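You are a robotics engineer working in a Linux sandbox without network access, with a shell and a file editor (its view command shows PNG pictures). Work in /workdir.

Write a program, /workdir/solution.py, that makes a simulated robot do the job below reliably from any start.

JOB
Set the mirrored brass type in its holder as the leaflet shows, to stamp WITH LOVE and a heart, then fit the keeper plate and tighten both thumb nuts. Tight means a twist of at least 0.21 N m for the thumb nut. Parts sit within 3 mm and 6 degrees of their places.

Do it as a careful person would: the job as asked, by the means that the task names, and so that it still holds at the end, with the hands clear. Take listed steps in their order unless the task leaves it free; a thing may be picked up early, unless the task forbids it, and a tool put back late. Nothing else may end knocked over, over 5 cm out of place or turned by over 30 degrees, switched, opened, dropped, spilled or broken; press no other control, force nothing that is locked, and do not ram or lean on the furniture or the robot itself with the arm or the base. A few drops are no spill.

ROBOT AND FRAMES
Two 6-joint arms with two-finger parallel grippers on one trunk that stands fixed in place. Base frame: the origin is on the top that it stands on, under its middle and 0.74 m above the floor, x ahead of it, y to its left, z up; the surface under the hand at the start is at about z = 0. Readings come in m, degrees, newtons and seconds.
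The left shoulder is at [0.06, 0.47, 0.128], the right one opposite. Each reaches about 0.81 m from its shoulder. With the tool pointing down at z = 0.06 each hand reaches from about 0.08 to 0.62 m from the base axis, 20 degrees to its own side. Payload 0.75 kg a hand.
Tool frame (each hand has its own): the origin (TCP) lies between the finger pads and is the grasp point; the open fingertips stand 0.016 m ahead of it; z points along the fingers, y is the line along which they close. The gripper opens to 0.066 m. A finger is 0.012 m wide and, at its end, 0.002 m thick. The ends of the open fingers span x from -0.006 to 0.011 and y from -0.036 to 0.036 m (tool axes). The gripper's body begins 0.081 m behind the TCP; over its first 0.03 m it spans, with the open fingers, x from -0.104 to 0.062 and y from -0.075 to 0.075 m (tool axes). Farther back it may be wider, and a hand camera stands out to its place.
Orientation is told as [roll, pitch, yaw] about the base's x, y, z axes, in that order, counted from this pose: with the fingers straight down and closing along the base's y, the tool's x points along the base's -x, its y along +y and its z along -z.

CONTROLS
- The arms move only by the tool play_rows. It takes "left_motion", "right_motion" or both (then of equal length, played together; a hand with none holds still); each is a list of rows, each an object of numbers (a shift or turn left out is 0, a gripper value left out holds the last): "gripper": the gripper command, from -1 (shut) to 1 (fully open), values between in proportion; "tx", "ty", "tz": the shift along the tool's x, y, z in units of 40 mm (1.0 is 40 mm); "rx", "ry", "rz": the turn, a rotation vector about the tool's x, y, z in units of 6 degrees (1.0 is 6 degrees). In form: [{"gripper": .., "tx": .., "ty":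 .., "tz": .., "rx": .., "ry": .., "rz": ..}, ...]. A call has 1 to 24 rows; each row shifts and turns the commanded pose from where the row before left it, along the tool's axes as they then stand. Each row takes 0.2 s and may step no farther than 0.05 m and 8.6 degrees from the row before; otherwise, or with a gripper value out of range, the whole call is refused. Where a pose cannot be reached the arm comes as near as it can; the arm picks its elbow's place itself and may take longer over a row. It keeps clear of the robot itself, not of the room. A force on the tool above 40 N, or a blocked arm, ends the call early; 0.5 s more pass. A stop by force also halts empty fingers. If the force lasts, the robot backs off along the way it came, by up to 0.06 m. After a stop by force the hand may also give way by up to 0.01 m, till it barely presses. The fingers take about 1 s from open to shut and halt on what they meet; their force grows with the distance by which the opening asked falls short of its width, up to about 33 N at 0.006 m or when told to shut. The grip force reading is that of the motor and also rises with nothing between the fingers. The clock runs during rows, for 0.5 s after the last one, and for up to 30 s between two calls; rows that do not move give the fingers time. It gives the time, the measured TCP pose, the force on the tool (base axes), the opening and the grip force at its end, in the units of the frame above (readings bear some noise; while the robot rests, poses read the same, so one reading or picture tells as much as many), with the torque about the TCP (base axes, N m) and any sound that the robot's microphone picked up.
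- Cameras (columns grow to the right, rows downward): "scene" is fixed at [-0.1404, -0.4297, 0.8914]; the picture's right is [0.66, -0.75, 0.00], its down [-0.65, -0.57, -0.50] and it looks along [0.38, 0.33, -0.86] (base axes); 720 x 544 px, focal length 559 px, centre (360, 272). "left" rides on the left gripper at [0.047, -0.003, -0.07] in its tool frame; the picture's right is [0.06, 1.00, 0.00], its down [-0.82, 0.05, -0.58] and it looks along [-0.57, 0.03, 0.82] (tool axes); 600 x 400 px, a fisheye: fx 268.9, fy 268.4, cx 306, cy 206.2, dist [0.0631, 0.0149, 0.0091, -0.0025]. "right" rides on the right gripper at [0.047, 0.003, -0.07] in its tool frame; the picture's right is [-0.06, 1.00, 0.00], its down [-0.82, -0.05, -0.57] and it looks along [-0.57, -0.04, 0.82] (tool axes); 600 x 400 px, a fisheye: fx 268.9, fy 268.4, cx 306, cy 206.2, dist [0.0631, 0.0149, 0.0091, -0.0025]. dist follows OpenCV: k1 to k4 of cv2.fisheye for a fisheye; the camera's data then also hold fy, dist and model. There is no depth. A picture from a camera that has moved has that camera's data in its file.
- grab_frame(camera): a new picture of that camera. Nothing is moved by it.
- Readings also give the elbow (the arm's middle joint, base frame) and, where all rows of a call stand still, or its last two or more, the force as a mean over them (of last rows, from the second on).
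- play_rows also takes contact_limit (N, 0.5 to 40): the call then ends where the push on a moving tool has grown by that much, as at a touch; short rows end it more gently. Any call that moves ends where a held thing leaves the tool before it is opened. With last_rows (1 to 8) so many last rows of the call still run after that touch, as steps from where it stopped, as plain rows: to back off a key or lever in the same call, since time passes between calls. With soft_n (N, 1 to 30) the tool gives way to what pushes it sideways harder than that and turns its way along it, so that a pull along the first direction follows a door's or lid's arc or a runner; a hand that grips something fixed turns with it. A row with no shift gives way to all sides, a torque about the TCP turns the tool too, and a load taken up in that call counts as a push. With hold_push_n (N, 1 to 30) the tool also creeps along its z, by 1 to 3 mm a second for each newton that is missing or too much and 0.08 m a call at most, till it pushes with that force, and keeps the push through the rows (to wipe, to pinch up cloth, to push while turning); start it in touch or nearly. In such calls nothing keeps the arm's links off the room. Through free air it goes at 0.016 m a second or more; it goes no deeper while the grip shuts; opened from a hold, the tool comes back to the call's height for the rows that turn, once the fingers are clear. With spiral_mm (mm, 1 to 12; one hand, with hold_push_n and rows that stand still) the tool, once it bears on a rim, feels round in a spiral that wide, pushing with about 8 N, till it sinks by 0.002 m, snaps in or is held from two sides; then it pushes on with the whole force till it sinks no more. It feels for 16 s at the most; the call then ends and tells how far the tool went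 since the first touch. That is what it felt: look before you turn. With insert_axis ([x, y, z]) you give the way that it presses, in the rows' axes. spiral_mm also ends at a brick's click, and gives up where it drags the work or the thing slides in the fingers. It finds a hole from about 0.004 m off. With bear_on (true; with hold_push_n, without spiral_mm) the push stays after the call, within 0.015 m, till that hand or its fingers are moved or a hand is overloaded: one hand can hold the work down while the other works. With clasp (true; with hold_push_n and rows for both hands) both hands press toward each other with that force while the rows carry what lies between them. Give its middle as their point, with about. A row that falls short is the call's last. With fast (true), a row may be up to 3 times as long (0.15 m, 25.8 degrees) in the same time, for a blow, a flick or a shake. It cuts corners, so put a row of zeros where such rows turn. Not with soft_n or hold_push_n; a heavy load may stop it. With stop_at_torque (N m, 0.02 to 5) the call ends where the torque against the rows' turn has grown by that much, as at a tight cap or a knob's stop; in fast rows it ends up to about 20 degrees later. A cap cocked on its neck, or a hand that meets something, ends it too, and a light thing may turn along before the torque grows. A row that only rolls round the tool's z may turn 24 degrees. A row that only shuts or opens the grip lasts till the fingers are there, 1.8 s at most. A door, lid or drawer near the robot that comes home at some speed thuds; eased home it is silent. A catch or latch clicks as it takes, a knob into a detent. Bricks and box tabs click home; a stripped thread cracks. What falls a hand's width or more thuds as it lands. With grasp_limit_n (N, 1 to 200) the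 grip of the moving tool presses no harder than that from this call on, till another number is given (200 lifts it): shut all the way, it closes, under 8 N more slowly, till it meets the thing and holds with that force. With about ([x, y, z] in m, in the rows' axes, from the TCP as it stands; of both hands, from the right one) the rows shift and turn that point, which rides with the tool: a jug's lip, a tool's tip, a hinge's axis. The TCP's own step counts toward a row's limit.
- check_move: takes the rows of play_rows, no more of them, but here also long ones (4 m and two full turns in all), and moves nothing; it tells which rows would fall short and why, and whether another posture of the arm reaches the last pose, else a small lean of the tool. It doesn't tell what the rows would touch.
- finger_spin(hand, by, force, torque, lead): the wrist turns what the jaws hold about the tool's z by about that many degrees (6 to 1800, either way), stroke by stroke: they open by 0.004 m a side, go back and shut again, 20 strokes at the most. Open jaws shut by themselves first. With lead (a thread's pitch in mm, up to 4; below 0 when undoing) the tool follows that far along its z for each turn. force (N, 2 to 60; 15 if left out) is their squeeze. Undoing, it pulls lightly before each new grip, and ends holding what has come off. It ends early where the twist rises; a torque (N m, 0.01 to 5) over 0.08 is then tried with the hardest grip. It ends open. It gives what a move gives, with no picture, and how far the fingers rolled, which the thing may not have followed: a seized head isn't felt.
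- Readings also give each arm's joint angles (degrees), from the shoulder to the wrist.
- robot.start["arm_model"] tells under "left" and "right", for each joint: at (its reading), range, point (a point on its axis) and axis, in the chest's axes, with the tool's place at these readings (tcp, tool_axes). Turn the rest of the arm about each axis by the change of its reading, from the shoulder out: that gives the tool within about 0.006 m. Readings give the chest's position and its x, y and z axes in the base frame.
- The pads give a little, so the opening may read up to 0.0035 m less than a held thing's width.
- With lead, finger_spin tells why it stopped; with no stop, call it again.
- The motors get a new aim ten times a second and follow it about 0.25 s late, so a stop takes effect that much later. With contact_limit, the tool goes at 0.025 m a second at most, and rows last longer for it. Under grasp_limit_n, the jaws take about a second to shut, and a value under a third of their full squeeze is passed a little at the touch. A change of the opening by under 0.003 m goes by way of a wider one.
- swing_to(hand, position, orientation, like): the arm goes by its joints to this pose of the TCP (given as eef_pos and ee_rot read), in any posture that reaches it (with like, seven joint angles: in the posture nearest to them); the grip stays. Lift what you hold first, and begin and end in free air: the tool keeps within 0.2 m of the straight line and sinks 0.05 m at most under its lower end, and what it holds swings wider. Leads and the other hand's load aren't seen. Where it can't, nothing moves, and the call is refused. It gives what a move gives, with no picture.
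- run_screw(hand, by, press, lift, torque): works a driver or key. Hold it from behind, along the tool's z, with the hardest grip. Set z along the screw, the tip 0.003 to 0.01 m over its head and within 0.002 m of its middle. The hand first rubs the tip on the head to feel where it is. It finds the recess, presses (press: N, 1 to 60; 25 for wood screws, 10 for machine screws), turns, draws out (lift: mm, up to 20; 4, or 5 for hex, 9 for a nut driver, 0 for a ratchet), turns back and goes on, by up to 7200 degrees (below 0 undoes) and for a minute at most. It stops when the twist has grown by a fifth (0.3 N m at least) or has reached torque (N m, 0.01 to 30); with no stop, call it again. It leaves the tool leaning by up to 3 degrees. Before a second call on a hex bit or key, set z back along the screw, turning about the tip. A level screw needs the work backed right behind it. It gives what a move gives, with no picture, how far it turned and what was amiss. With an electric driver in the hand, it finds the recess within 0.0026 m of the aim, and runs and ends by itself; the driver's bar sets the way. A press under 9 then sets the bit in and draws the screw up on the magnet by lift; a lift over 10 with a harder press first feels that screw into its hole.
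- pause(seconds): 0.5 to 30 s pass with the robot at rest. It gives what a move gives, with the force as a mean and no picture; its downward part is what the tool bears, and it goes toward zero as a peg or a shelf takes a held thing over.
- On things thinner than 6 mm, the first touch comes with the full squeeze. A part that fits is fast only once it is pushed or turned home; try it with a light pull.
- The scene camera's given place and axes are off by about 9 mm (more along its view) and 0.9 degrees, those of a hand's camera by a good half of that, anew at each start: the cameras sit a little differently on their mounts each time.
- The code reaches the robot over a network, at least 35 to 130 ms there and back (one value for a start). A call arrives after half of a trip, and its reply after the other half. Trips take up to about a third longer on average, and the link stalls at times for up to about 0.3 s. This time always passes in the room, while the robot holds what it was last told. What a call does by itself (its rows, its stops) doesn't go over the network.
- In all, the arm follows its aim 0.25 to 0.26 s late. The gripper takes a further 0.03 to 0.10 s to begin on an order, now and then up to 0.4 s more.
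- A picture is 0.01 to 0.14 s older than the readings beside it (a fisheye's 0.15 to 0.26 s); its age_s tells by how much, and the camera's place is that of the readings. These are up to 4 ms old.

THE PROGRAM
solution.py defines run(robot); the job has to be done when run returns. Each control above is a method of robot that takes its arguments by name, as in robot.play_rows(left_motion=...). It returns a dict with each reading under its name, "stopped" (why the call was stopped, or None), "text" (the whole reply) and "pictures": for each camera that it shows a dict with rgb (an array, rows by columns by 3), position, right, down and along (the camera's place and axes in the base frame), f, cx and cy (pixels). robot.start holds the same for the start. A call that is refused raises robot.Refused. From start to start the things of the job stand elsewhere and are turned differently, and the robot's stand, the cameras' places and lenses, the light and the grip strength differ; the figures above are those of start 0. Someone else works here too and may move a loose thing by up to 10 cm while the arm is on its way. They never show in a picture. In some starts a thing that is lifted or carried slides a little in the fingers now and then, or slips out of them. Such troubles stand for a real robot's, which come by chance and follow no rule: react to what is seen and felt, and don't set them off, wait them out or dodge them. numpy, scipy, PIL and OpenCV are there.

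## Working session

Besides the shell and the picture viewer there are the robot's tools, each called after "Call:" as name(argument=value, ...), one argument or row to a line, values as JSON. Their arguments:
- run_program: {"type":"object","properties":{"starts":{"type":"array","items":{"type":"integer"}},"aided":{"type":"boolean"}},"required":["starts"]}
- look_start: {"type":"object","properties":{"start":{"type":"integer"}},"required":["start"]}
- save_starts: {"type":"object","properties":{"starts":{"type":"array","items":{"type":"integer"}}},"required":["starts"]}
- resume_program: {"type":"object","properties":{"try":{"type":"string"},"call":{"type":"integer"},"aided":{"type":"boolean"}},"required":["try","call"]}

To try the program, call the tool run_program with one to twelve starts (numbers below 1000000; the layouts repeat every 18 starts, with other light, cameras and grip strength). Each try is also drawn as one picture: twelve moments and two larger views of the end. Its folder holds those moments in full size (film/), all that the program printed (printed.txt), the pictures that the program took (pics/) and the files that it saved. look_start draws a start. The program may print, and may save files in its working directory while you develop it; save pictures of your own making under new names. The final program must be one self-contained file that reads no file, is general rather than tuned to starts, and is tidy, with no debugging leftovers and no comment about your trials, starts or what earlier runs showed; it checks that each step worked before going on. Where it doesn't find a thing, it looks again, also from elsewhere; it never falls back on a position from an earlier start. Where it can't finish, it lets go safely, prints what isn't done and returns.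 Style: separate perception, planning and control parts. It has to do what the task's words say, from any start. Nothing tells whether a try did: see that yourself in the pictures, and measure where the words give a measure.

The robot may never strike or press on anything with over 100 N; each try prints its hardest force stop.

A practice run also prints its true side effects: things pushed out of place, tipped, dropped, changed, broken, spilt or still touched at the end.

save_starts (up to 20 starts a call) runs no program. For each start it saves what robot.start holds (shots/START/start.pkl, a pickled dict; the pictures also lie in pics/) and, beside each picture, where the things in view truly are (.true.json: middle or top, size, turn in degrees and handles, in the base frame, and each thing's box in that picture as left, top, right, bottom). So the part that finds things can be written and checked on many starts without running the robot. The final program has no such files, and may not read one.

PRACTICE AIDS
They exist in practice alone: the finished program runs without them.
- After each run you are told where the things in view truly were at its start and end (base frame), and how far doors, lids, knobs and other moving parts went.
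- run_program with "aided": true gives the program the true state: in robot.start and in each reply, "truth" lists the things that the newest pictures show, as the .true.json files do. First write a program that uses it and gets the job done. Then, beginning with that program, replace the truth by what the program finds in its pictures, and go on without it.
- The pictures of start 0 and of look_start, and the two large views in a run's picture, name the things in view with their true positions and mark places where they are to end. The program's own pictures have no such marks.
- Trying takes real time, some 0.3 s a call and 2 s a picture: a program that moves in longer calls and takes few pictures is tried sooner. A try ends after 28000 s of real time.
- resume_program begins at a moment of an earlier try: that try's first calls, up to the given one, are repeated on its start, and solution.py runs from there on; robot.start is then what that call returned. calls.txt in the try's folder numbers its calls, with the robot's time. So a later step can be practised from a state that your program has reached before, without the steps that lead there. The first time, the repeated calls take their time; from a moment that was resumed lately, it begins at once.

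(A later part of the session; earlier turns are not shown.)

```bash
cd /workdir; cat src/a_geometry.py src/b_models.py
```

```text
"""Set mirrored brass type in its holder, fit the keeper plate and tighten both thumb nuts.

The file has five parts: geometry, the models of the things, perception, planning and control;
the job itself follows at the end. Lengths are in metres, angles in radians, poses are 4x4
matrices. The world frame has the table top at z = 0 and lies close to the robot's base frame.
"""
import copy
import itertools
import math

import cv2
import numpy as np

MM = 1e-3
DEG = math.pi / 180
UP = np.array([0.0, 0.0, 1.0])


class Setback(Exception):
    """A step did not work as planned."""


# ======================================================================================
# Geometry
# ======================================================================================

def rot_x(angle):
    c, s = math.cos(angle), math.sin(angle)
    return np.array([[1, 0, 0], [0, c, -s], [0, s, c]])


def rot_y(angle):
    c, s = math.cos(angle), math.sin(angle)
    return np.array([[c, 0, s], [0, 1, 0], [-s, 0, c]])


def rot_z(angle):
    c, s = math.cos(angle), math.sin(angle)
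    return np.array([[c, -s, 0], [s, c, 0], [0, 0, 1]])


def rotation(vector):
    return cv2.Rodrigues(np.asarray(vector, float))[0]


def rotation_vector(matrix):
    return cv2.Rodrigues(np.ascontiguousarray(matrix[:3, :3]))[0].ravel()


def pose(matrix=None, place=(0, 0, 0)):
    result = np.eye(4)
    if matrix is not None:
        result[:3, :3] = matrix
    result[:3, 3] = place
    return result


def shift(x, y, z):
    return pose(None, (x, y, z))


def raised(frame, height):
    return shift(0, 0, height) @ frame


def inverse(frame):
    return pose(frame[:3, :3].T, -frame[:3, :3].T @ frame[:3, 3])


def apply(frame, points):
    return np.asarray(points) @ frame[:3, :3].T + frame[:3, 3]


def step_pose(step):
    """The pose that a small step (shift, rotation vector) stands for."""
    return pose(rotation(step[3:6]), step[:3])


def step_between(first, second):
    """The step, in the axes of the first pose, that leads to the second."""
    change = inverse(first) @ second
    return np.concatenate([change[:3, 3], rotation_vector(change)])


def adjoint(frame):
    """Matrix that carries a small step from the axes of a frame to those of its parent."""
    matrix, (x, y, z) = frame[:3, :3], frame[:3, 3]
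    result = np.zeros((6, 6))
    result[:3, :3] = result[3:, 3:] = matrix
    result[:3, 3:] = np.array([[0, -z, y], [z, 0, -x], [-y, x, 0]]) @ matrix
    return result


def cross(a, b):
    return a[..., [1, 2, 0]] * b[..., [2, 0, 1]] - a[..., [2, 0, 1]] * b[..., [1, 2, 0]]


def length(vectors):
    return np.sqrt((np.asarray(vectors) ** 2).sum(-1))


def unit(vectors):
    return vectors / (length(vectors)[..., None] + 1e-12)


def wrap(angle):
    return (angle + math.pi) % (2 * math.pi) - math.pi


def heading(vector):
    return math.atan2(vector[1], vector[0])


def tilt_of(vector):
    """Angle between a unit vector and the vertical."""
    return math.acos(np.clip(vector[2], -1, 1))


def stiffness(*spreads):
    """Information matrix of independent values with these standard deviations."""
    return np.diag(1 / np.concatenate([np.atleast_1d(s) for s in spreads]) ** 2)


TOOL_DOWN = np.diag([-1.0, 1.0, -1.0])


def tool_pose(place, yaw=0.0, pitch=0.0, roll=0.0):
    """A tool pose from the angles in which the robot tells orientations."""
    return pose(rot_z(yaw) @ rot_y(pitch) @ rot_x(roll) @ TOOL_DOWN, place)


class Linkage:
    """The six-joint arm as its motors see it: waist, shoulder, elbow and a spherical wrist."""

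    def __init__(self, start, hand):
        model = start["arm_model"][hand]
        chest = pose(np.array(start["chest axes"]).T, start["chest position"])
        points, tcp = apply(chest, model["point"]), apply(chest, model["tcp"])
        self.shoulder = points[1]
        self.links = length(np.diff([points[1], points[3], points[5], tcp], axis=0))
        self.limits = np.array(model["range"])[[0, 1, 3, 4, 5, 6]] * DEG
        self.limits[1] += 11.2 * DEG  # the upper arm is cranked by this angle
        self.limits[2] = 19 * DEG, 160 * DEG
        self.limits[4, 0] = 18 * DEG  # keeps the wrist out of its singular posture

    def chain(self, joints):
        """Tool pose, and a point and the direction of each joint's axis."""
        waist = rot_z(joints[0])
        elbow = self.shoulder + self.links[0] * (waist @ rot_y(joints[1]))[:, 2]
        forearm = waist @ rot_y(joints[1] + joints[2]) @ rot_z(joints[3])
        wrist = elbow + self.links[1] * forearm[:, 2]
        tool = forearm @ rot_y(joints[4]) @ rot_z(joints[5])
        points = np.array([self.shoulder, self.shoulder, elbow, wrist, wrist, wrist])
        axes = np.array([UP, waist[:, 1], waist[:, 1], forearm[:, 2], forearm[:, 1], tool[:, 2]])
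        return pose(tool, wrist + self.links[2] * tool[:, 2]), points, axes

    def forward(self, joints):
        return self.chain(joints)[0]

    def jacobian(self, joints):
        """Step of the tool, in its own axes, for a turn of each joint."""
        tool, points, axes = self.chain(joints)
        return np.hstack([cross(axes, tool[:3, 3] - points) @ tool[:3, :3], axes @ tool[:3, :3]]).T

    def solve(self, tool):
        """Joint angles for a tool pose; beyond the reach the arm is given as stretched."""
        upper, fore, hand = self.links
        offset = tool[:3, 3] - hand * tool[:3, 2] - self.shoulder
        waist = heading(offset)
        cosine = (offset @ offset - upper ** 2 - fore ** 2) / (2 * upper * fore)
        elbow = math.acos(min(1.0, max(-1.0, cosine)))
        lift = (math.atan2(math.hypot(offset[0], offset[1]), offset[2])
                - math.atan2(fore * math.sin(elbow), upper + fore * math.cos(elbow)))
        wrist = (rot_z(waist) @ rot_y(lift + elbow)).T @ tool[:3, :3]
        return np.array([waist, lift, elbow, heading(wrist[:, 2]), tilt_of(wrist[:, 2]),
                         math.atan2(wrist[2, 1], -wrist[2, 0])])

    def margin(self, joints):
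        """Angle that is left to the nearest joint limit."""
        return float(np.minimum(joints - self.limits[:, 0], self.limits[:, 1] - joints).min())


# ======================================================================================
# Models of the things
# ======================================================================================

GLYPH_TOP = 34 * MM  # height of a letter's face over the underside of its block
CORNERS = np.array(list(itertools.product((False, True), repeat=3)))


def box(half_x, half_y, bottom, top, x=0.0, y=0.0):
    """Lower and upper corner of a box whose measures are given in millimetres."""
    return np.array([[x - half_x, y - half_y, bottom], [x + half_x, y + half_y, top]]) * MM


def frame_boxes(half_x, half_y, inner_x, inner_y, bottom, top):
    """Four boxes round a rectangular opening."""
    sides = [box((half_x - inner_x) / 2, half_y, bottom, top, x=s * (half_x + inner_x) / 2)
             for s in (-1, 1)]
    ends = [box(inner_x, (half_y - inner_y) / 2, bottom, top, y=s * (half_y + inner_y) / 2)
            for s in (-1, 1)]
    return sides + ends


def box_distance(points, boxes):
    """Distance of each point from each box (the last axis); negative inside."""
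    points = np.asarray(points)[..., None, :]
    beyond = np.maximum(boxes[:, 0] - points, points - boxes[:, 1])
    return length(np.maximum(beyond, 0)) + np.minimum(beyond.max(-1), 0)


def warmth(colours):
    """High on wood and brass, low on steel and on the black keeper."""
    return (colours[..., 0] - colours[..., 2]) / (colours.sum(-1) + 30)


def redness(colours):
    """High on wood, low on the green mats."""
    return (colours[..., 0] - colours[..., 1]) / (colours.sum(-1) + 30)


def yellowness(colours):
    """Far higher on brass than on anything else."""
    return np.log((0.3 * colours[..., 0] + 0.7 * colours[..., 1] + 12) / (colours[..., 2] + 12))


def brightness(colours):
    return np.log(colours.mean(-1) + 30)


class Shape:
    """A thing made of boxes, with points along its edges.

    The cue is a measure of colour that rises where a ray leaves the thing's outline. Sides of
    steel mirror the table, so that only the edges of upper faces serve for a fine fit. A black
    top does not count as part of the outline.
    """

    def __init__(self, boxes, spacing, cue, mirrors=True, black_top=False):
        self.boxes, self.cue, self.mirrors, self.black_top = np.array(boxes), cue, mirrors, black_top
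        self.height = self.boxes[:, 1, 2].max()
        self.solid = self.boxes.copy()
        self.solid[-1, 1, 2] = GLYPH_TOP if black_top else self.solid[-1, 1, 2]
        points, tangents, upper = [], [], []
        for corners in self.boxes:
            for axis, first, second in itertools.product(range(3), (0, 1), (0, 1)):
                size = corners[1, axis] - corners[0, axis]
                count = round(size / spacing)
                share = np.empty((count, 3))
                share[:, axis] = (np.arange(count) + 0.5) / max(count, 1)
                share[:, (axis + 1) % 3], share[:, (axis + 2) % 3] = first, second
                points.append(corners[0] + share * (corners[1] - corners[0]))
                tangents.append(np.tile(np.eye(3)[axis], (count, 1)))
                upper.append(share[:, 2] == 1)
        self.points, self.tangents = np.vstack(points), np.vstack(tangents)
        self.upper = np.concatenate(upper)

    def corners(self, grow=0.0):
        """The eight corners of each box; every second one is an upper corner."""
        return np.where(CORNERS, self.boxes[:, 1:] + grow, self.boxes[:, :1] - grow)

    def cast(self, origin, rays):
        """Distance at which each ray meets the thing (inf if never) and the face that it meets.

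        A face is told by its axis, or by 3 if it is the black top.
        """
        spans = (self.boxes - origin) / (rays[:, None, None] + 1e-12)
        entries = np.minimum(spans[:, :, 0], spans[:, :, 1])
        enter, leave = entries.max(-1), np.maximum(spans[:, :, 0], spans[:, :, 1]).min(-1)
        enter = np.where((enter < leave) & (enter > 0), enter, np.inf)
        index, first = np.arange(len(rays)), enter.argmin(1)
        far, face = enter[index, first], entries[index, first].argmax(-1)
        if self.black_top:
            face[(face == 2) & (first == len(self.boxes) - 1) & (rays[:, 2] < 0)] = 3
        return far, face

    def outline(self, picture, where, fine):
        """The edges to be seen: points, pixels, outward normals and which are on the outline."""
        view = inverse(picture.camera) @ where
        eye = inverse(view)[:3, 3]
        pixels = picture.lens.project(apply(view, self.points))
        along = picture.lens.project(apply(view, self.points + 1e-4 * self.tangents)) - pixels
        keep = np.flatnonzero(picture.shows(pixels) & (length(along) > 0.02)
                              & (self.upper | (not (fine and self.mirrors))))
        offsets = self.points[keep] - eye
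        keep = keep[self.cast(eye, unit(offsets))[0] > length(offsets) - 2e-4]
        pixels, normals = pixels[keep], unit(along[keep])[:, ::-1] * [-1, 1]
        (far_a, face_a), (far_b, face_b) = (
            self.cast(eye, picture.lens.rays(pixels + s * normals) @ view[:3, :3]) for s in (1, -1))
        hit_a, hit_b = np.isfinite(far_a) & (face_a < 3), np.isfinite(far_b) & (face_b < 3)
        normals[hit_a & ~hit_b] *= -1
        jump = np.abs(np.where(hit_a, far_a, 0) - np.where(hit_b, far_b, 0)) > 4 * MM
        edge = (hit_a ^ hit_b) | (hit_a & hit_b & ((face_a != face_b) | jump))
        return self.points[keep][edge], pixels[edge], normals[edge], (hit_a ^ hit_b)[edge]


# The board, the keeper and the holder have their length along y and their underside at z = 0.
BOARD = box(120, 310, 0, 8)
MATS = Shape([box(82.5, 67.5, 8.29, 8.3, x=-22.5, y=s * 232.5) for s in (-1, 1)], 8 * MM, redness)
KEEPER = Shape(frame_boxes(21, 128, 9, 73, 0, 5), 8 * MM, warmth)
KEEPER_REST = shift(20 * MM, 0, 20 * MM)  # where the keeper lies on the board
HOLDER = Shape([box(27.7, 134.8, 0, 13.3)] + frame_boxes(22, 128.1, 11.8, 73.4, 13.3, 21.7), 8 * MM, warmth)
RESTS = [box(33, 6, 8, 20, x=20, y=s * 88) for s in (-1, 1)]
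STUDS = [box(3, 3, 22, 38, y=s * 112) for s in (-1, 1)]
SLOT_HALF = 73 * MM
SLOT_FLOOR, RAIL_TOP, STUD_TOP, STUD_OFFSET = 14 * MM, 22 * MM, 38 * MM, 112 * MM
# The leaflet stands on its lower edge, which runs along y, and leans away from the robot.
LEAFLET = Shape([box(0.1, 210, 0, 297)], 10 * MM, warmth, mirrors=False)
LEAFLET_LEAN = pose(rot_y(27 * DEG))

# A block has its axes like the holder's when it is set; it is a foot with a narrower shank.
FOOT_HALF, SHANK_HALF, BLOCK_HALF, FOOT_TOP = 10 * MM, 8 * MM, 7 * MM, 7 * MM
LETTER, BLANK = (Shape([box(9.85, 6.88, 0, 7.2), box(7.85, 6.88, 7.2, top)], 2 * MM,
                       lambda colours: -0.15 * yellowness(colours), False, top > 30)
                 for top in (30.7, 25.7))
ROW = ["W", "I", "T", "H", "blank", "L", "O", "V", "E", "heart"]  # from right to left
SYMMETRIC = {"I", "H", "O", "S", "N", "blank"}
PITCH = 14.3 * MM
NUT = Shape([box(14, 6, 0, 13), box(6, 14, 0, 13), box(10.5, 10.5, 0, 13)], 5 * MM,
            lambda colours: np.maximum(warmth(colours), -0.02 - redness(colours)))
NUT_RADIUS, NUT_BORE = 13.7 * MM, 3.7 * MM


def arc(x, y, half_x, half_y, first, last):
    angles = np.linspace(first, last, 16) * DEG
    return list(zip(x + half_x * np.cos(angles), y + half_y * np.sin(angles)))


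# The middle lines of the letters as they print, in millimetres.
STROKES = {
    "W": [[(-4.9, 6), (-2.7, -6), (0, 5.5), (2.7, -6), (4.9, 6)]],
    "I": [[(0, -6), (0, 6)]],
    "T": [[(0, -6), (0, 5)], [(-4.2, 5.2), (4.2, 5.2)]],
    "H": [[(-3.9, -6), (-3.9, 6)], [(3.9, -6), (3.9, 6)], [(-3.9, 0.1), (3.9, 0.1)]],
    "L": [[(-3.3, 6), (-3.3, -5.2), (3.6, -5.2)]],
    "O": [arc(0, 0, 4.6, 5.1, 0, 180) + arc(0, 0, 4.6, 5.1, 180, 360)],
    "V": [[(-4.4, 6), (0, -6), (4.4, 6)]],
    "E": [[(3.8, 5.2), (-3.7, 5.2), (-3.7, -5.2), (4, -5.2)], [(-3.7, 0.1), (3.2, 0.1)]],
    "heart": [[(0, -3.7)] + arc(2.8, 2.2, 2.1, 2.0, -45, 170) + arc(-2.8, 2.2, 2.1, 2.0, 10, 225)],
    "S": [arc(0, 2.6, 3.5, 2.5, 20, 255) + arc(0, -2.5, 3.9, 2.6, 80, -165)],
    "N": [[(-4, -6), (-4, 6), (-3.4, 6), (3.4, -6), (4, -6), (4, 6)]],
    "A": [[(-4.6, -6), (0, 6), (4.6, -6)], [(-3, -2), (3, -2)]],
}


class Glyph:
    """A mirrored letter on its block: a small picture of it, and points along its rim."""

    CELL = 0.4 * MM

    def __init__(self, name):
        fine = np.zeros((164, 164), np.uint8)
        lines = [np.round(np.array(line) * 10 + 81.5).astype(np.int32) for line in STROKES[name]]
        cv2.polylines(fine, lines, False, 1, 24)
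        if name == "heart":
            cv2.fillPoly(fine, lines, 1)
        fine[:22] = fine[-22:] = 0
        soft = cv2.GaussianBlur(fine.astype(np.float32), None, 5)
        self.image = cv2.resize(soft, (41, 41), interpolation=cv2.INTER_AREA)[4:-4, 4:-4]
        rim = np.vstack(cv2.findContours(fine, cv2.RETR_LIST, cv2.CHAIN_APPROX_NONE)[0])[::12, 0, ::-1]
        slope = np.stack(np.gradient(soft), -1)[rim[:, 0], rim[:, 1]]
        self.points = np.column_stack([(rim - 81.5) * 0.1 * MM, np.full(len(rim), GLYPH_TOP)])
        self.normals = np.column_stack([-unit(slope), np.zeros(len(rim))])


GLYPHS = {name: Glyph(name) for name in STROKES}

# Straight edges of a finger in the tool frame; y counts outward from the finger's tip.
FINGER_EDGES = np.array([[(-21.8, 5.6, -40), (-1.4, 0, 16)], [(-1.4, 0, 16), (8.4, 0, 16)],
                         [(8.4, 1.9, 16), (15.6, 17.5, -20)]]) * MM
FINGER_COVER = np.array([(-37, 9, -80), (-2.4, -1, 17), (9.5, -1, 17), (9.5, 3, 17), (18, 19, -18),
                         (21, 21, -27), (21, 45, -31), (14, 70, -65)]) * MM


def finger_points():
    """Points on the skin of a finger; y counts outward from its tip."""
    points = []
    for z in 16, 12.5, 9, 5, 0, -6, -13, -20, -27, -32, -42, -55:
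        back = 16 - z
        far, near = -1.4 - 0.364 * back, min(8.4 + 0.2 * back, 20)
        inner, outer = 0.1 * back, np.interp(back, (0, 36, 43, 48), (1.9, 17.5, 22, 42))
        points += [(x, y, z) for x in np.linspace(far, near, 4) for y in (inner, outer)]
        points += [(x, y, z) for x in (far, near) for y in np.linspace(inner, outer, 4)[1:3] if back > 10]
    return np.array(points) * MM


FINGER = finger_points()
# Balls (middle and radius) that hold the two cameras, the rail and the motor of the gripper.
PALM = np.array([(x, y, z, 12) for x, z in ((53, -72), (53, -95), (35, -72)) for y in (-10, 10)]
                + [(x, y, z, 15) for x, z in ((-92, -103), (-92, -125), (-65, -100)) for y in (-12, 12)]
                + [(0, y, -98, 22) for y in (-60, -30, 0, 30, 60)]
                + [(0, 0, z, 42) for z in (-130, -165, -200)]) * MM
POST_FOOT = [box(50, 28, 0, 50), box(28, 50, 0, 50), box(38, 38, 0, 100)]
POST, POST_LEAN = [box(26, 26, 0, 700)], pose(rot_y(-16 * DEG), (0, 0, 0.08))
ARM_FOOT = [box(102, 45, 0, 22), box(45, 102, 0, 22), box(78, 78, 0, 22), box(62, 62, 0, 150),
            box(60, 60, 0, 80, x=-140)]
```

```bash
cd /workdir; cat src/c_vision.py src/d_calibrate.py
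```

```text
# ======================================================================================
# Perception: pictures and edges
# ======================================================================================

class Lens:
    """A fisheye lens."""

    def __init__(self, data):
        self.focal = np.array([data["f"], data["fy"]])
        self.centre = np.array([data["cx"], data["cy"]])
        self.dist = data["dist"]
        self.angles = np.linspace(0, 1.5, 600)
        self.radii = self.bend(self.angles)

    def bend(self, angle):
        square, (k1, k2, k3, k4) = angle * angle, self.dist
        return angle * (1 + square * (k1 + square * (k2 + square * (k3 + square * k4))))

    def project(self, points):
        radius = np.hypot(points[..., 0], points[..., 1]) + 1e-12
        scale = self.bend(np.minimum(np.arctan2(radius, points[..., 2]), 1.5)) / radius
        return self.centre + self.focal * points[..., :2] * scale[..., None]

    def rays(self, pixels):
        flat = (pixels - self.centre) / self.focal
        radius = length(flat)[..., None] + 1e-12
        angle = np.interp(radius, self.radii, self.angles)
        return np.concatenate([flat * np.sin(angle) / radius, np.cos(angle)], -1)


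class Picture:
    """A hand camera's picture, with the state of the arm in which it was taken."""

    def __init__(self, rgb, eye, joints, opening):
        self.rgb, self.eye, self.lens = np.ascontiguousarray(rgb), eye, eye.lens
        self.joints, self.opening = joints, opening
        self.camera = eye.camera(joints)
        self.clear = np.ones(rgb.shape[:2], np.uint8)
        self.light = np.percentile(rgb[20:200:8, 60:540:8].mean(-1), 70)

    def cover_fingers(self):
        """Marks what the fingers and the rim of the lens hide."""
        self.clear[:] = 0
        cv2.circle(self.clear, tuple(int(v) for v in self.lens.centre), 325, 1, -1)
        self.clear[:4] = self.clear[-4:] = self.clear[:, :4] = self.clear[:, -4:] = 0
        share = np.linspace(0, 1, 5)[:, None, None]
        rim = (FINGER_COVER[:-1] * (1 - share) + FINGER_COVER[1:] * share).swapaxes(0, 1)
        for side in (-1, 1):
            points = (rim.reshape(-1, 3) + [0, self.opening / 2, 0]) * [1, side, 1]
            pixels = self.lens.project(apply(inverse(self.eye.mount), points))
            corner = [[self.lens.centre[0] + side * 600, 600], [pixels[0, 0], 600]]
            cv2.fillPoly(self.clear, [np.round(np.vstack([pixels, corner])).astype(np.int32)], 0)

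    def without(self, things):
        """A copy of the picture in which these things are covered."""
        picture = copy.copy(self)
        picture.clear = self.clear.copy()
        for thing in things:
            for corners in self.project(apply(thing.pose, thing.shape.corners(0.8 * MM))):
                cv2.fillConvexPoly(picture.clear, cv2.convexHull(np.round(corners).astype(np.int32)), 0)
        return picture

    def project(self, points):
        return self.lens.project((points - self.camera[:3, 3]) @ self.camera[:3, :3])

    def rays(self, pixels):
        return self.lens.rays(pixels) @ self.camera[:3, :3].T

    def shows(self, pixels):
        height, width = self.clear.shape
        return self.clear[np.clip(pixels[..., 1] + 0.5, 0, height - 1).astype(int),
                          np.clip(pixels[..., 0] + 0.5, 0, width - 1).astype(int)] > 0

    def sample(self, pixels):
        """Colours at a two-dimensional array of pixels."""
        return cv2.remap(self.rgb, pixels.astype(np.float32), None, cv2.INTER_LINEAR,
                         borderMode=cv2.BORDER_REPLICATE).astype(np.float32)


def peaks(steps, values):
    """Place and height of the highest inner peak of each row; the height is 0 without a peak."""
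    rows, best = np.arange(len(values)), values[:, 1:-1].argmax(1) + 1
    before, top, after = (values[rows, best + k] for k in (-1, 0, 1))
    fine = np.clip(0.5 * (before - after) / np.minimum(before - 2 * top + after, -1e-9), -1, 1)
    return (steps[best] + fine * (steps[1] - steps[0]),
            np.where((top >= before) & (top >= after), top, 0))


def seek_edges(picture, pixels, normals, reach, cue):
    """Looks along each normal for an edge: its offset in pixels and whether one was found."""
    steps = np.arange(-reach - 1.5, reach + 1.6, 0.5)
    lines = pixels[:, None] + steps[:, None] * normals[:, None]
    along = 1.2 * normals[:, None, ::-1] * [1, -1]
    colours = (picture.sample(lines - along) + picture.sample(lines)
               + picture.sample(lines + along)) / 3
    change, steps = length(colours[:, 4:] - colours[:, :-4]), steps[2:-2]
    if cue is None:
        offsets, strength = peaks(steps, change)
        return offsets, strength > 12
    value = cue(colours)
    rough, rise = peaks(steps, (value[:, 4:] - value[:, :-4]) * (1 - 0.3 * (steps / reach) ** 2))
    offsets, strength = peaks(steps, change * (np.abs(steps - rough[:, None]) < 1.6))
    return np.where(strength > 0, offsets, rough), rise > 0.025


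class Marks:
    """Edge points of a thing, each with the plane through the camera in which it was seen."""

    def __init__(self, picture, points, pixels, normals, reach, cue, weight=1.0):
        self.picture, self.sought = picture, len(points)
        self.points, self.planes, self.weight = points, points, weight
        if len(points):
            offsets, found = seek_edges(picture, pixels, normals, reach, cue)
            pixels = pixels + offsets[:, None] * normals
            found &= picture.shows(pixels)
            pixels, along = pixels[found], normals[found, ::-1] * [1, -1]
            self.points = points[found]
            self.planes = unit(cross(picture.lens.rays(pixels), picture.lens.rays(pixels + along)))

    def errors(self, where):
        """Misses in pixels, and how they change with a step of the thing in its own axes."""
        view = inverse(self.picture.camera) @ where
        seen = apply(view, self.points)
        planes = self.planes * (self.picture.lens.focal[0] / length(seen))[:, None]
        own = planes @ view[:3, :3]
        return (planes * seen).sum(1), np.hstack([own, cross(self.points, own)])

    def equations(self, where, scale):
        """Robustly weighted normal equations for a step of the thing."""
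        errors, slopes = self.errors(where)
        weighted = slopes.T * (self.weight / (1 + (errors / scale) ** 2) ** 2 / scale ** 2)
        return weighted @ slopes, weighted @ errors

    def hits(self, where, within=1.0):
        return int((np.abs(self.errors(where)[0]) < within).sum())


def mark_shape(picture, shape, where, reach):
    """Seeks the outline of a shape, and its inner edges too once the pose is nearly right."""
    points, pixels, normals, outer = shape.outline(picture, where, reach <= 3 or shape is MATS)
    marks = [Marks(picture, points[outer], pixels[outer], normals[outer], reach, shape.cue)]
    if reach <= 3 and not outer.all():
        marks.append(Marks(picture, points[~outer], pixels[~outer], normals[~outer], 2.5, None, 0.5))
    return marks


def fit_edges(mark, where, reaches, trust):
    """Moves a thing onto its edges; gives its pose and the share of the edge points that fit.

    mark(pose, reach) gives the Marks; trust is the information matrix of the first pose.
    """
    first, marks = where, []
    for reach in reaches:
        marks = mark(where, reach)
        for _ in range(4):
            matrix, vector = trust.copy(), trust @ step_between(first, where)
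            for group in marks:
                more = group.equations(where, max(reach / 4, 0.6))
                matrix, vector = matrix + more[0], vector + more[1]
            where = where @ step_pose(-np.linalg.solve(matrix, vector))
    return where, sum(m.hits(where) for m in marks) / max(sum(m.sought for m in marks), 20)


def fit_shape(pictures, shape, where, reaches, trust):
    return fit_edges(lambda now, reach: [m for p in pictures for m in mark_shape(p, shape, now, reach)],
                     where, reaches, trust)


def ground_grid(x_range, y_range, height, cell):
    xs, ys = (np.arange(*span, cell, dtype=np.float32) for span in (x_range, y_range))
    return np.stack(np.broadcast_arrays(xs[:, None], ys[None], np.float32(height)), -1)


# ======================================================================================
# Perception: where the hands truly are
# ======================================================================================

class Eye:
    """The true pose of a hand and of its camera as a function of the joint readings.

    The unknowns are a step of the arm's foot, an offset of each joint, a step of the tool
    on the wrist and the camera's mount on the tool.
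    """

    TRUST = stiffness([3 * MM] * 3, [0.7 * DEG] * 3, [3 * DEG] * 6, [1.5 * MM] * 3, [0.3 * DEG] * 3)

    def __init__(self, linkage, data, tool):
        self.linkage, self.lens = linkage, Lens(data)
        axes = np.array([data["right"], data["down"], data["along"]]).T
        self.mount = inverse(tool) @ pose(rotation(rotation_vector(axes)), data["position"])
        self.foot = pose(None, linkage.shoulder)
        self.wood = 0.2  # yellowness of the table in this camera
        self.set(np.zeros(18))

    def set(self, values):
        self.values, self.offsets = values, values[6:12]
        self.base = self.foot @ step_pose(values[:6]) @ inverse(self.foot)
        self.flange = step_pose(values[12:])

    def tool(self, joints):
        return self.base @ self.linkage.forward(joints + self.offsets) @ self.flange

    def camera(self, joints):
        return self.tool(joints) @ self.mount

    def joints(self, tool):
        """The joint readings at which the tool truly has this pose."""
        return self.linkage.solve(inverse(self.base) @ tool @ inverse(self.flange)) - self.offsets

    def slopes(self, joints):
        """Step of the camera, in its own axes, for a change of each unknown."""
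        to_camera = adjoint(inverse(self.mount))
        return np.hstack([adjoint(inverse(self.camera(joints)) @ self.foot),
                          to_camera @ self.linkage.jacobian(joints + self.offsets), to_camera])

    def fit_mount(self, pictures):
        """Finds the camera's place on the tool from the outline of the fingers."""
        def mark(tool, reach):
            marks = []
            for picture, side in itertools.product(pictures, (-1, 1)):
                edges = (FINGER_EDGES + [0, picture.opening / 2, 0]) * [1, side, 1]
                shares = np.linspace(0.1, 0.88, 10), np.linspace(0.25, 0.75, 4), np.linspace(0.1, 0.88, 10)
                points, ahead = (np.vstack([a + (s[:, None] + more) * (b - a) for (a, b), s in zip(edges, shares)])
                                 for more in (0, 0.01))
                pixels = picture.project(apply(tool, points))
                normals = unit(picture.project(apply(tool, ahead)) - pixels)[:, ::-1] * [side, -side]
                marks.append(Marks(picture, points, pixels, normals, reach,
                                   lambda colours: 0.1 * brightness(colours)))
            return marks

        for picture in pictures:
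            picture.camera, picture.clear[:] = np.eye(4), 1
        tool, share = fit_edges(mark, inverse(self.mount), (36, 24, 12, 5, 3),
                                stiffness([5 * MM] * 3, [0.3 * DEG] * 3))
        self.mount = inverse(tool)
        return share


def footprint(boxes, yaw, cell, half, grow=0.0):
    """Top view of boxes as a 0/1 picture whose rows run along x, centred on the origin."""
    rows, columns = (round(h / cell) for h in half)
    canvas = np.zeros((2 * rows + 1, 2 * columns + 1), np.float32)
    for low, high in boxes:
        low, high = low[:2] - grow, high[:2] + grow
        corners = np.array([low, (low[0], high[1]), high, (high[0], low[1])]) @ rot_z(yaw)[:2, :2].T
        corners = (corners / cell + [rows, columns])[:, ::-1]
        cv2.fillConvexPoly(canvas, np.round(corners * 16).astype(np.int32), 1.0, shift=4)
    return canvas


def match_footprint(votes, grid, boxes, yaws, half, band):
    """Best planar pose of a footprint on a map that is positive on the thing, negative off it."""
    cell, best = float(grid[1, 0, 0] - grid[0, 0, 0]), (-np.inf, None)
    for yaw in yaws:
        inner = footprint(boxes, yaw, cell, half)
        template = 2 * inner - footprint(boxes, yaw, cell, half, band)
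        scores = cv2.matchTemplate(votes, template / np.abs(template).sum(), cv2.TM_CCORR)
        row, column = np.unravel_index(scores.argmax(), scores.shape)
        if scores[row, column] > best[0]:
            x, y, _ = grid[row + inner.shape[0] // 2, column + inner.shape[1] // 2]
            best = float(scores[row, column]), pose(rot_z(yaw), (x, y, 0))
    return best


def vote_map(pictures, grid, judge):
    """Mean of a judgement of colours, from -1 to 1, over the pictures that show each grid point."""
    total, count = 0, 0
    for picture in pictures:
        pixels = picture.project(grid)
        shown = picture.shows(pixels)
        total, count = total + judge(picture.sample(pixels)) * shown, count + shown
    return (total / np.maximum(count, 1)).astype(np.float32)


def green_vote(colours):
    return np.clip((-0.07 - redness(colours)) / 0.02, -1, 1)


def grey_vote(colours):
    return np.minimum(np.clip((0.05 - warmth(colours)) / 0.02, -1, 1), -green_vote(colours))


def mark_mats(picture):
    """Finds the mats in a picture whose camera pose is still rough: their pose and Marks."""
    grid = ground_grid((0.0, 0.5), (-0.5, 0.5), 8 * MM, 5 * MM)
    _, board = match_footprint(vote_map([picture], grid, green_vote), grid, MATS.boxes,
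                               np.arange(-6, 7, 3) * DEG, (0.15, 0.34), 20 * MM)
    board, share = fit_shape([picture], MATS, board, (24, 12, 5),
                             stiffness([20 * MM] * 3, [3 * DEG] * 3))
    marks = mark_shape(picture, MATS, board, 3)[0]
    return (board, marks) if share > 0.6 and marks.hits(board) >= 40 else None


def find_bar(pictures, shape, board, height, skip=None):
    """Finds the holder or the keeper, both long and grey, anywhere in front of the leaflet."""
    x, y, _ = board[:3, 3]
    grid = ground_grid((x - 0.36, x + 0.27), (y - 0.36, y + 0.36), height + 8 * MM, 4 * MM)
    votes = vote_map(pictures, grid, grey_vote)
    votes[(grid[..., 0] > x + 0.14) & (votes > 0)] = 0
    if skip is not None:
        votes[(np.abs(apply(inverse(skip), grid)[..., :2]) < HOLDER.boxes[0, 1, :2]).all(-1)] = -0.5
    score, where = match_footprint(votes, grid, shape.boxes, np.arange(-60, 61, 3) * DEG,
                                   (0.14, 0.15), 8 * MM)
    where[2, 3] = height
    where, share = fit_shape(pictures, shape, where, (14, 8, 4, 3),
                             stiffness([8 * MM] * 3, [2 * DEG, 5 * DEG, 3 * DEG]))
    return where if score > 0.3 and share > 0.4 else None


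def adjust(eyes, poses, sightings, scales):
    """Fits the arms' unknowns and the poses of the things to all edges at once.

    poses maps names to poses, with "board" first; sightings are pairs of a name and Marks.
    Each picture may also stray a little from the arm's model.
    """
    pictures = list({id(m.picture): m.picture for _, m in sightings}.values())
    keys = [id(e) for e in eyes] + list(poses) + [id(p) for p in pictures]
    sizes = [18] * len(eyes) + [6] * (len(poses) + len(pictures))
    slot = {k: np.arange(end - size, end) for k, size, end in zip(keys, sizes, np.cumsum(sizes))}
    trust = np.zeros(sum(sizes))
    values = np.zeros(sum(sizes))
    for eye in eyes:
        trust[slot[id(eye)]], values[slot[id(eye)]] = np.diag(Eye.TRUST), eye.values
    for picture in pictures:
        trust[slot[id(picture)]] = np.diag(stiffness([0.2 * MM] * 3, [0.04 * DEG] * 3))
    loose = np.diag(stiffness([0.1] * 3, [1.0] * 3)).copy()
    for name in poses:
        trust[slot[name]] = loose
    trust[slot["board"][2:5]] = 1e12  # the board lies flat on the table
    first = dict(poses)
    for scale in scales:
        matrix, vector = np.diag(trust), trust * values
        slopes = {}
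        for picture in pictures:
            picture.camera = picture.eye.camera(picture.joints) @ step_pose(values[slot[id(picture)]])
            slopes[id(picture)] = np.hstack([picture.eye.slopes(picture.joints), np.eye(6)])
        for name, marks in sightings:
            picture = marks.picture
            local, pull = marks.equations(poses[name], scale)
            chain = np.hstack([np.eye(6), -adjoint(inverse(poses[name]) @ picture.camera)
                               @ slopes[id(picture)]])
            index = np.concatenate([slot[name], slot[id(picture.eye)], slot[id(picture)]])
            matrix[np.ix_(index, index)] += 0.2 * chain.T @ local @ chain
            vector[index] += 0.2 * chain.T @ pull
        values -= np.linalg.solve(matrix, vector)
        for eye in eyes:
            eye.set(values[slot[id(eye)]].copy())
        for name in poses:
            poses[name] = first[name] @ step_pose(values[slot[name]])
    for picture in pictures:
        picture.camera = picture.eye.camera(picture.joints) @ step_pose(values[slot[id(picture)]])


def calibrate(eyes, pictures):
    """Calibrates both arms on the mats, the holder and the keeper; gives their poses, or None."""
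    for eye in eyes:
        own = [p for p in pictures if p.eye is eye]
        if eye.fit_mount(own[:3]) < 0.6 and eye.fit_mount(own[3:6]) < 0.6:
            return None
        eye.wood = np.median([yellowness(p.rgb[20:180:8, 60:540:8].astype(float)) for p in own])
    for picture in pictures:
        picture.cover_fingers()
        picture.camera = picture.eye.camera(picture.joints)
    found = [f for f in map(mark_mats, pictures) if f]
    if any(sum(m.picture.eye is eye for _, m in found) < 3 for eye in eyes):
        return None
    poses = {"board": shift(*np.median([b[:2, 3] for b, _ in found], 0), 0)}
    adjust(eyes, poses, [("board", m) for _, m in found], (100, 50, 20, 8, 3, 1.5, 1))
    for picture in pictures:
        picture.camera = picture.eye.camera(picture.joints)
    clearest = [m.picture for _, m in found]
    poses["holder"] = find_bar(clearest, HOLDER, poses["board"], 8 * MM)
    if poses["holder"] is None:
        return None
    poses["keeper"] = find_bar(clearest, KEEPER, poses["board"], 20 * MM, poses["holder"])
    if poses["keeper"] is None:
        return None
    shapes = {"board": MATS, "holder": HOLDER, "keeper": KEEPER}
    for reach in (6, 3, 3):
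        sightings = [(name, marks) for picture in pictures for name, shape in shapes.items()
                     for marks in mark_shape(picture, shape, poses[name], reach)]
        adjust(eyes, poses, sightings, [max(reach / 4, 0.6)] * 3)
    return poses
```

```bash
cd /workdir; cat src/e_things.py
```

```text
# ======================================================================================
# Perception: blocks, nuts and the leaflet
# ======================================================================================

ON_TABLE = stiffness([6 * MM] * 2, 0.1 * MM, [0.1 * DEG] * 2, 10 * DEG)
LOOSELY = stiffness([5 * MM] * 2, 1.5 * MM, [6 * DEG] * 3)


class Thing:
    """A movable thing. A block's name is None till its letter has been read."""

    def __init__(self, shape, where, name=None):
        self.shape, self.pose, self.name = shape, where, name
        self.views = []  # pictures that show it where it now is
        self.sure = False  # whether it has been told from close by

    @property
    def middle(self):
        return apply(self.pose, (0, 0, self.shape.height / 2))

    @property
    def standing(self):
        return tilt_of(self.pose[:3, 2]) < (7 if self.shape is NUT else 20) * DEG


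def trust_about(where, trust, frame=None):
    """Carries an information matrix from a frame (by default the world's axes) to a thing."""
    change = adjoint(pose(where[:3, :3]) if frame is None else inverse(frame) @ where)
    return change.T @ trust @ change


def rest_poses(shape):
    """Poses in which a block rests with its middle over the origin.

    It may stand, stand on its head, lie flat or lie on its edge.
    """
    lean = math.atan2(FOOT_HALF - SHANK_HALF, shape.height - FOOT_TOP)
    poses = []
    for turn in np.eye(3), rot_x(180 * DEG), rot_z(90 * DEG) @ rot_x(90 * DEG), rot_y(90 * DEG + lean):
        middle, corners = turn[:, 2] * shape.height / 2, shape.corners() @ turn.T
        poses.append(pose(turn, (-middle[0], -middle[1], -corners[..., 2].min())))
    return poses


def brass_vote(colours, wood):
    """From -1 to 1; glare tells nothing."""
    vote = np.clip((yellowness(colours) - wood - 0.36) / 0.14, -1, 1)
    return np.where(colours[..., 1] > 248, np.maximum(vote, 0), vote)


class Patch:
    """A square cut from a picture round a point, with cells of a fixed size at that point."""

    CELL = 1.2 * MM

    def __init__(self, picture, centre, half):
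        self.picture, self.size = picture, 2 * round(half / self.CELL) + 1
        self.scale = picture.lens.focal[0] * self.CELL / length(centre - picture.camera[:3, 3])
        self.corner = picture.project(centre) - self.scale * (self.size // 2)
        self.indices = np.stack(np.meshgrid(*[np.arange(self.size)] * 2), -1)

    def cells(self, points):
        return (self.picture.project(points) - self.corner) / self.scale

    def draw(self, guesses, grow):
        """The silhouette of each guess (shape, pose): 1 on brass and 2 on a black top."""
        canvases = np.zeros((len(guesses), self.size, self.size), np.uint8)
        boxes = {shape: shape.corners(grow) for shape in (LETTER, BLANK)}
        corners = self.cells(np.array([apply(where, boxes[shape]) for shape, where in guesses]))
        corners = np.round(corners * 16).astype(np.int32)
        for canvas, (foot, shank), (shape, where) in zip(canvases, corners, guesses):
            for group in foot, shank:
                cv2.fillConvexPoly(canvas, cv2.convexHull(group), 1, shift=4)
            if shape.black_top and (self.picture.camera[:3, 3] - where[:3, 3]) @ where[:3, 2] > shape.height:
                cv2.fillConvexPoly(canvas, shank[[1, 3, 7, 5]], 2, shift=4)
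        return canvases

    def votes(self, others):
        """Votes for brass and for a letter's face; where other blocks are, nothing is told."""
        pixels = self.corner + self.scale * self.indices
        colours = self.picture.sample(pixels)
        yellow, light = yellowness(colours) - self.picture.eye.wood, colours.mean(-1)
        dark = np.minimum((0.5 - light / self.picture.light) / 0.12, (0.65 - yellow) / 0.15)
        dark = np.minimum(dark, -green_vote(colours))
        pale = np.minimum((0.2 - np.abs(yellow - 0.35)) / 0.06, 0.6)
        shown = self.picture.shows(pixels)
        if others:
            shown &= ~self.draw([(other.shape, other.pose) for other in others], 0.3 * MM).any(0)
        return [(vote * shown).astype(np.float32) for vote in
                (brass_vote(colours, self.picture.eye.wood), np.clip(np.maximum(dark, pale), -1, 1))]


def cover_scores(picture, guesses, offsets, others):
    """How well each guess (shape, pose), shifted by each offset, covers a block in the picture.

    The score is the area in square millimetres that agrees, less the area that does not and
    less the brass just outside the silhouette. A black top counts only along with brass.
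    """
    centre = np.mean([apply(where, (0, 0, shape.height / 2)) for shape, where in guesses], 0)
    inner, outer = Patch(picture, centre, 26 * MM), Patch(picture, centre, 48 * MM)
    brass, face = outer.votes(others)
    places = inner.indices.reshape(-1, 2) + (outer.cells(centre + offsets) - inner.size // 2)[:, None]
    brass, face = (cv2.remap(v, places.astype(np.float32), None, cv2.INTER_LINEAR) for v in (brass, face))
    drawn = inner.draw(guesses, -0.5 * MM)
    ring = np.array([cv2.dilate(d, np.ones((5, 5), np.uint8)) for d in drawn]) * (drawn == 0) > 0
    body, top, beyond = (mask.reshape(len(guesses), -1).astype(np.float32) @ votes.T for mask, votes in
                         ((drawn == 1, brass), (drawn == 2, face), (ring, np.maximum(brass, 0))))
    return (body + np.minimum(top, 3 * np.maximum(body, 0)) - 1.5 * beyond) * (Patch.CELL / MM) ** 2


def best_views(pictures, point, count):
    """The nearest pictures that show the surroundings of a point, from as many sides as may be."""
    around = point + np.vstack([np.eye(3), -np.eye(3)]) * 12 * MM
    views = [p for p in pictures if p.shows(p.project(around)).sum() >= 5]
    chosen = []
    while views and len(chosen) < count:
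        def merit(picture):
            ray = picture.camera[:3, 3] - point
            alike = max((unit(ray) @ unit(c.camera[:3, 3] - point) for c in chosen), default=0)
            return length(ray) * (1 + max(alike, 0) ** 8)
        chosen.append(min(views, key=merit))
        views.remove(chosen[-1])
    return chosen


def mark_rim(picture, points, normals, where, reach, cue):
    """Seeks a flat rim that is given by points and their outward normals."""
    pixels = picture.project(apply(where, points))
    along = picture.project(apply(where, points + 1e-4 * cross(UP, normals))) - pixels
    keep = picture.shows(pixels) & ((picture.camera[:3, 3] - where[:3, 3]) @ where[:3, 2] > 0)
    return Marks(picture, points[keep], pixels[keep], unit(along[keep])[:, ::-1] * [-1, 1], reach, cue)


def mark_glyph(picture, name, where, reach):
    return mark_rim(picture, GLYPHS[name].points, GLYPHS[name].normals, where, reach,
                    lambda colours: -0.1 * brightness(colours))


def fit_glyph(pictures, block):
    """Moves a standing block onto its letter alone; gives the share of the rim that fits."""
    block.pose, share = fit_edges(lambda where, reach: [mark_glyph(p, block.name, where, reach) for p in pictures],
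                                  block.pose, (2.5, 2), trust_about(block.pose, ON_TABLE))
    return share


def fit_block(pictures, block, reaches, trust):
    """Moves a block onto its edges and its letter; gives the share of the edges that fit."""
    def mark(where, reach):
        marks = []
        for picture in pictures:
            points, pixels, normals, outer = block.shape.outline(picture, where, True)
            facing = unit(picture.camera[:3, 3] - block.middle) @ where[:3, 2]
            if block.name in GLYPHS and reach <= 3 and facing > 0.6:
                outer &= points[:, 2] < block.shape.height - 0.1 * MM
                marks.append(mark_glyph(picture, block.name, where, reach))
            marks.append(Marks(picture, points[outer], pixels[outer], normals[outer], reach, block.shape.cue))
        return marks

    block.pose, share = fit_edges(mark, block.pose, reaches, trust)
    return share


def read_letter(pictures, where, quarters=(0, 1, 2, 3), names=GLYPHS):
    """Likeness of a block's face to each letter, and the block's pose if it were that letter."""
    steps = np.arange(-20, 21) * Glyph.CELL
    face = np.stack(np.broadcast_arrays(steps[:, None], steps[None], GLYPH_TOP), -1)
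    best = {name: (-1.0, where) for name in names}
    for quarter, nudge in itertools.product(quarters, (-7, 0, 7)):
        turned = where @ pose(rot_z((90 * quarter + nudge) * DEG))
        scores, total = dict.fromkeys(names, 0), 0
        for picture in pictures:
            ray = apply(inverse(turned), picture.camera[:3, 3]) - face[20, 20]
            # Only the part of the letter's plane behind which the black plate is seen counts.
            middle = 16 + np.clip(ray[:2] / ray[2], -1, 1) * (GLYPH_TOP - LETTER.height) / Glyph.CELL
            (top, left), (bottom, right) = np.clip(np.round([middle - (15, 14), middle + (16, 15)]), 0, 33).astype(int)
            light = picture.sample(picture.project(apply(turned, face[top:bottom + 8, left:right + 8]))).mean(-1)
            weight = (unit(ray)[2] / length(ray)) ** 3
            total += weight
            for name in names:
                scores[name] += weight * cv2.matchTemplate(light, GLYPHS[name].image[top:bottom, left:right],
                                                           cv2.TM_CCOEFF_NORMED)
        for name in names:
            if scores[name].max() / total > best[name][0]:
                offset = (np.array(np.unravel_index(scores[name].argmax(), (9, 9))) - 4) * Glyph.CELL
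                best[name] = float(scores[name].max() / total), turned @ shift(*offset, 0)
    return best


def alike(first, second):
    """Whether two poses of a block are nearly the same, but for half a turn about its length."""
    step = inverse(first) @ second
    return length(step[:3, 3]) < 8 * MM and step[2, 2] > 0.9 and abs(step[0, 0]) > 0.9


def search_block(pictures, seed, ground, others):
    """The block that best explains the brass round a seed, and the mean area that it explains."""
    views = best_views(pictures, seed, 5)
    if not views:
        return None, 0.0
    others = [other for other in others if length(other.middle - seed) < 90 * MM]
    places = ground_grid((-12 * MM, 13 * MM), (-12 * MM, 13 * MM), 0, 2 * MM).reshape(-1, 3) + seed
    places[:, 2] = ground(places)
    origin = places[len(places) // 2]
    guesses = [(shape, pose(rot_z(yaw * DEG), origin) @ rest)
               for shape in (LETTER, BLANK) for kind, rest in enumerate(rest_poses(shape))
               for yaw in range(0, 360 if kind > 1 else 180, 15)]
    scores = sum(cover_scores(view, guesses, places - origin, others) for view in views)
    best, found, shares = scores.max(1), [], []
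    for index in np.argsort(-best):
        shape, where = guesses[index]
        if len(found) == 5 or found and best[index] < 0.7 * best.max():
            break
        where = shift(*places[scores[index].argmax()] - origin) @ where
        if not any(b.shape is shape and alike(b.pose, where) for b in found):
            found.append(Thing(shape, where))
            shares.append(fit_block(views, found[-1], (5, 2.5), trust_about(where, ON_TABLE)))
    fitted = [(block.shape, block.pose) for block in found]
    areas = np.mean([cover_scores(view, fitted, np.zeros((1, 3)), others) for view in views], 0)[:, 0]
    choice = np.argmax(areas * (np.array(shares) + 0.5) * [1 - 0.15 * (b.pose[2, 2] < -0.9) for b in found])
    found[choice].views = views
    return found[choice], float(areas[choice])


def find_blocks(pictures, area, ground, known):
    """Finds the blocks in an area (ranges of x and y) that are not among the known ones."""
    grid = ground_grid(*area, 0, 4 * MM)
    grid[..., 2] = ground(grid) + 9 * MM
    votes, count = 0, 0
    for picture in pictures:
        pixels = picture.project(grid)
        shown = picture.shows(pixels)
        votes = votes + (brass_vote(picture.sample(pixels), picture.eye.wood) > 0) * shown
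        count = count + shown
    votes = cv2.blur((votes / (count + 0.2)).astype(np.float32), (2, 2))
    seeds = list(grid[votes > 0.5][np.argsort(-votes[votes > 0.5])])
    blocks = []
    while seeds:
        seed = seeds.pop(0)
        if any(box_distance(apply(inverse(b.pose), seed), b.shape.boxes).min() < 6 * MM for b in known + blocks):
            continue
        block, size = search_block(pictures, seed, ground, known + blocks)
        if size > 60:
            blocks.append(block)
        seeds = [s for s in seeds if length(s - seed) > 10 * MM]
    return blocks


def fit_nut(pictures, nut, reaches, trust):
    """Moves a nut onto the rim of its top and of its bore; gives the share of them that fits."""
    angles = np.arange(36) * 10 * DEG
    spokes = np.column_stack([np.cos(angles), np.sin(angles), np.zeros(36)])
    top = NUT.height * UP

    def mark(where, reach):
        marks = [mark_rim(p, NUT_RADIUS * spokes + top, spokes, where, reach, NUT.cue) for p in pictures]
        if reach <= 4:
            marks += [mark_rim(p, NUT_BORE * spokes[::3] + top, spokes[::3], where, reach,
                               lambda colours: 0.1 * brightness(colours)) for p in pictures]
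        return marks

    nut.pose, share = fit_edges(mark, nut.pose, reaches, trust)
    return share


def search_nut(pictures, seed, board, ground):
    """The nut round a seed, flat or leaning on the edge of the board, and the share that fits."""
    views = best_views(pictures, seed, 5)
    flat = shift(seed[0], seed[1], ground(seed))
    trials = [(flat, ON_TABLE)]
    beyond = np.abs(apply(inverse(board), seed)[:2]) - BOARD[1, :2]
    for axis in np.flatnonzero((-8 * MM < beyond) & (beyond < 24 * MM) & (beyond[::-1] < 10 * MM)):
        outward = board[:3, axis] * np.sign((seed - board[:3, 3]) @ board[:3, axis])
        for lean in 18 * DEG, 30 * DEG, 43 * DEG:
            turn = rotation(cross(UP, outward) * lean)
            top = [seed[0], seed[1], NUT_RADIUS * math.sin(lean) + NUT.height * math.cos(lean)]
            trials.append((pose(turn, top - NUT.height * turn[:, 2]), LOOSELY))
    nuts = [Thing(NUT, where, "nut") for where, _ in trials]
    shares = [fit_nut(views, nut, (10, 6, 3.5, 2), trust_about(*trial)) for nut, trial in zip(nuts, trials)]
    shares[0] += 0.06
    nuts[np.argmax(shares)].views = views
    return nuts[np.argmax(shares)], max(shares)


def find_nuts(pictures, area, board, ground, taken):
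    """What looks like a nut in an area, the likeliest first; taken(points) rules places out."""
    grid = ground_grid(*area, 0, 3 * MM)
    grid[..., 2] = np.maximum(ground(grid) + NUT.height, 15 * MM)
    radii = length(ground_grid((-21 * MM, 22 * MM), (-21 * MM, 22 * MM), 0, 3 * MM))
    disc, ring = radii < 11.5 * MM, (16 * MM < radii) & (radii < 22 * MM)
    scores = cv2.filter2D(vote_map(pictures, grid, grey_vote), -1, (disc / disc.sum() - ring / ring.sum()) / 2)
    scores[taken(grid)] = 0
    found = []
    while len(found) < 5 and scores.max() > 0.33:
        best = np.unravel_index(scores.argmax(), scores.shape)
        nut, share = search_nut(pictures, grid[best].astype(float), board, ground)
        found.append((scores[best] + share, nut))
        scores[length((grid - grid[best])[..., :2]) < 24 * MM] = 0
    return [nut for merit, nut in sorted(found, key=lambda pair: -pair[0]) if merit > 0.7]


def find_leaflet(pictures, board):
    """The pose of the leaflet, which stands behind the board, or None."""
    x, y, _ = board[:3, 3]
    grid = ground_grid((x + 0.05, x + 0.36), (y - 0.42, y + 0.42), 0, 5 * MM)
    _, foot = match_footprint(vote_map(pictures, grid, grey_vote), grid, [box(12, 210, 0, 1, x=12)],
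                              np.arange(-15, 16, 2.5) * DEG, (0.1, 0.24), 12 * MM)
    views = [p for p in pictures if p.camera[0, 2] > -0.75 and p.camera[0, 3] > x - 0.2]
    where = foot @ LEAFLET_LEAN
    trust = trust_about(where, stiffness([15 * MM] * 2, 0.5 * MM, 0.2 * DEG, [3 * DEG] * 2))
    where, share = fit_shape(views, LEAFLET, where, (20, 10, 5, 3), trust)
    return where if share > 0.3 else None
```

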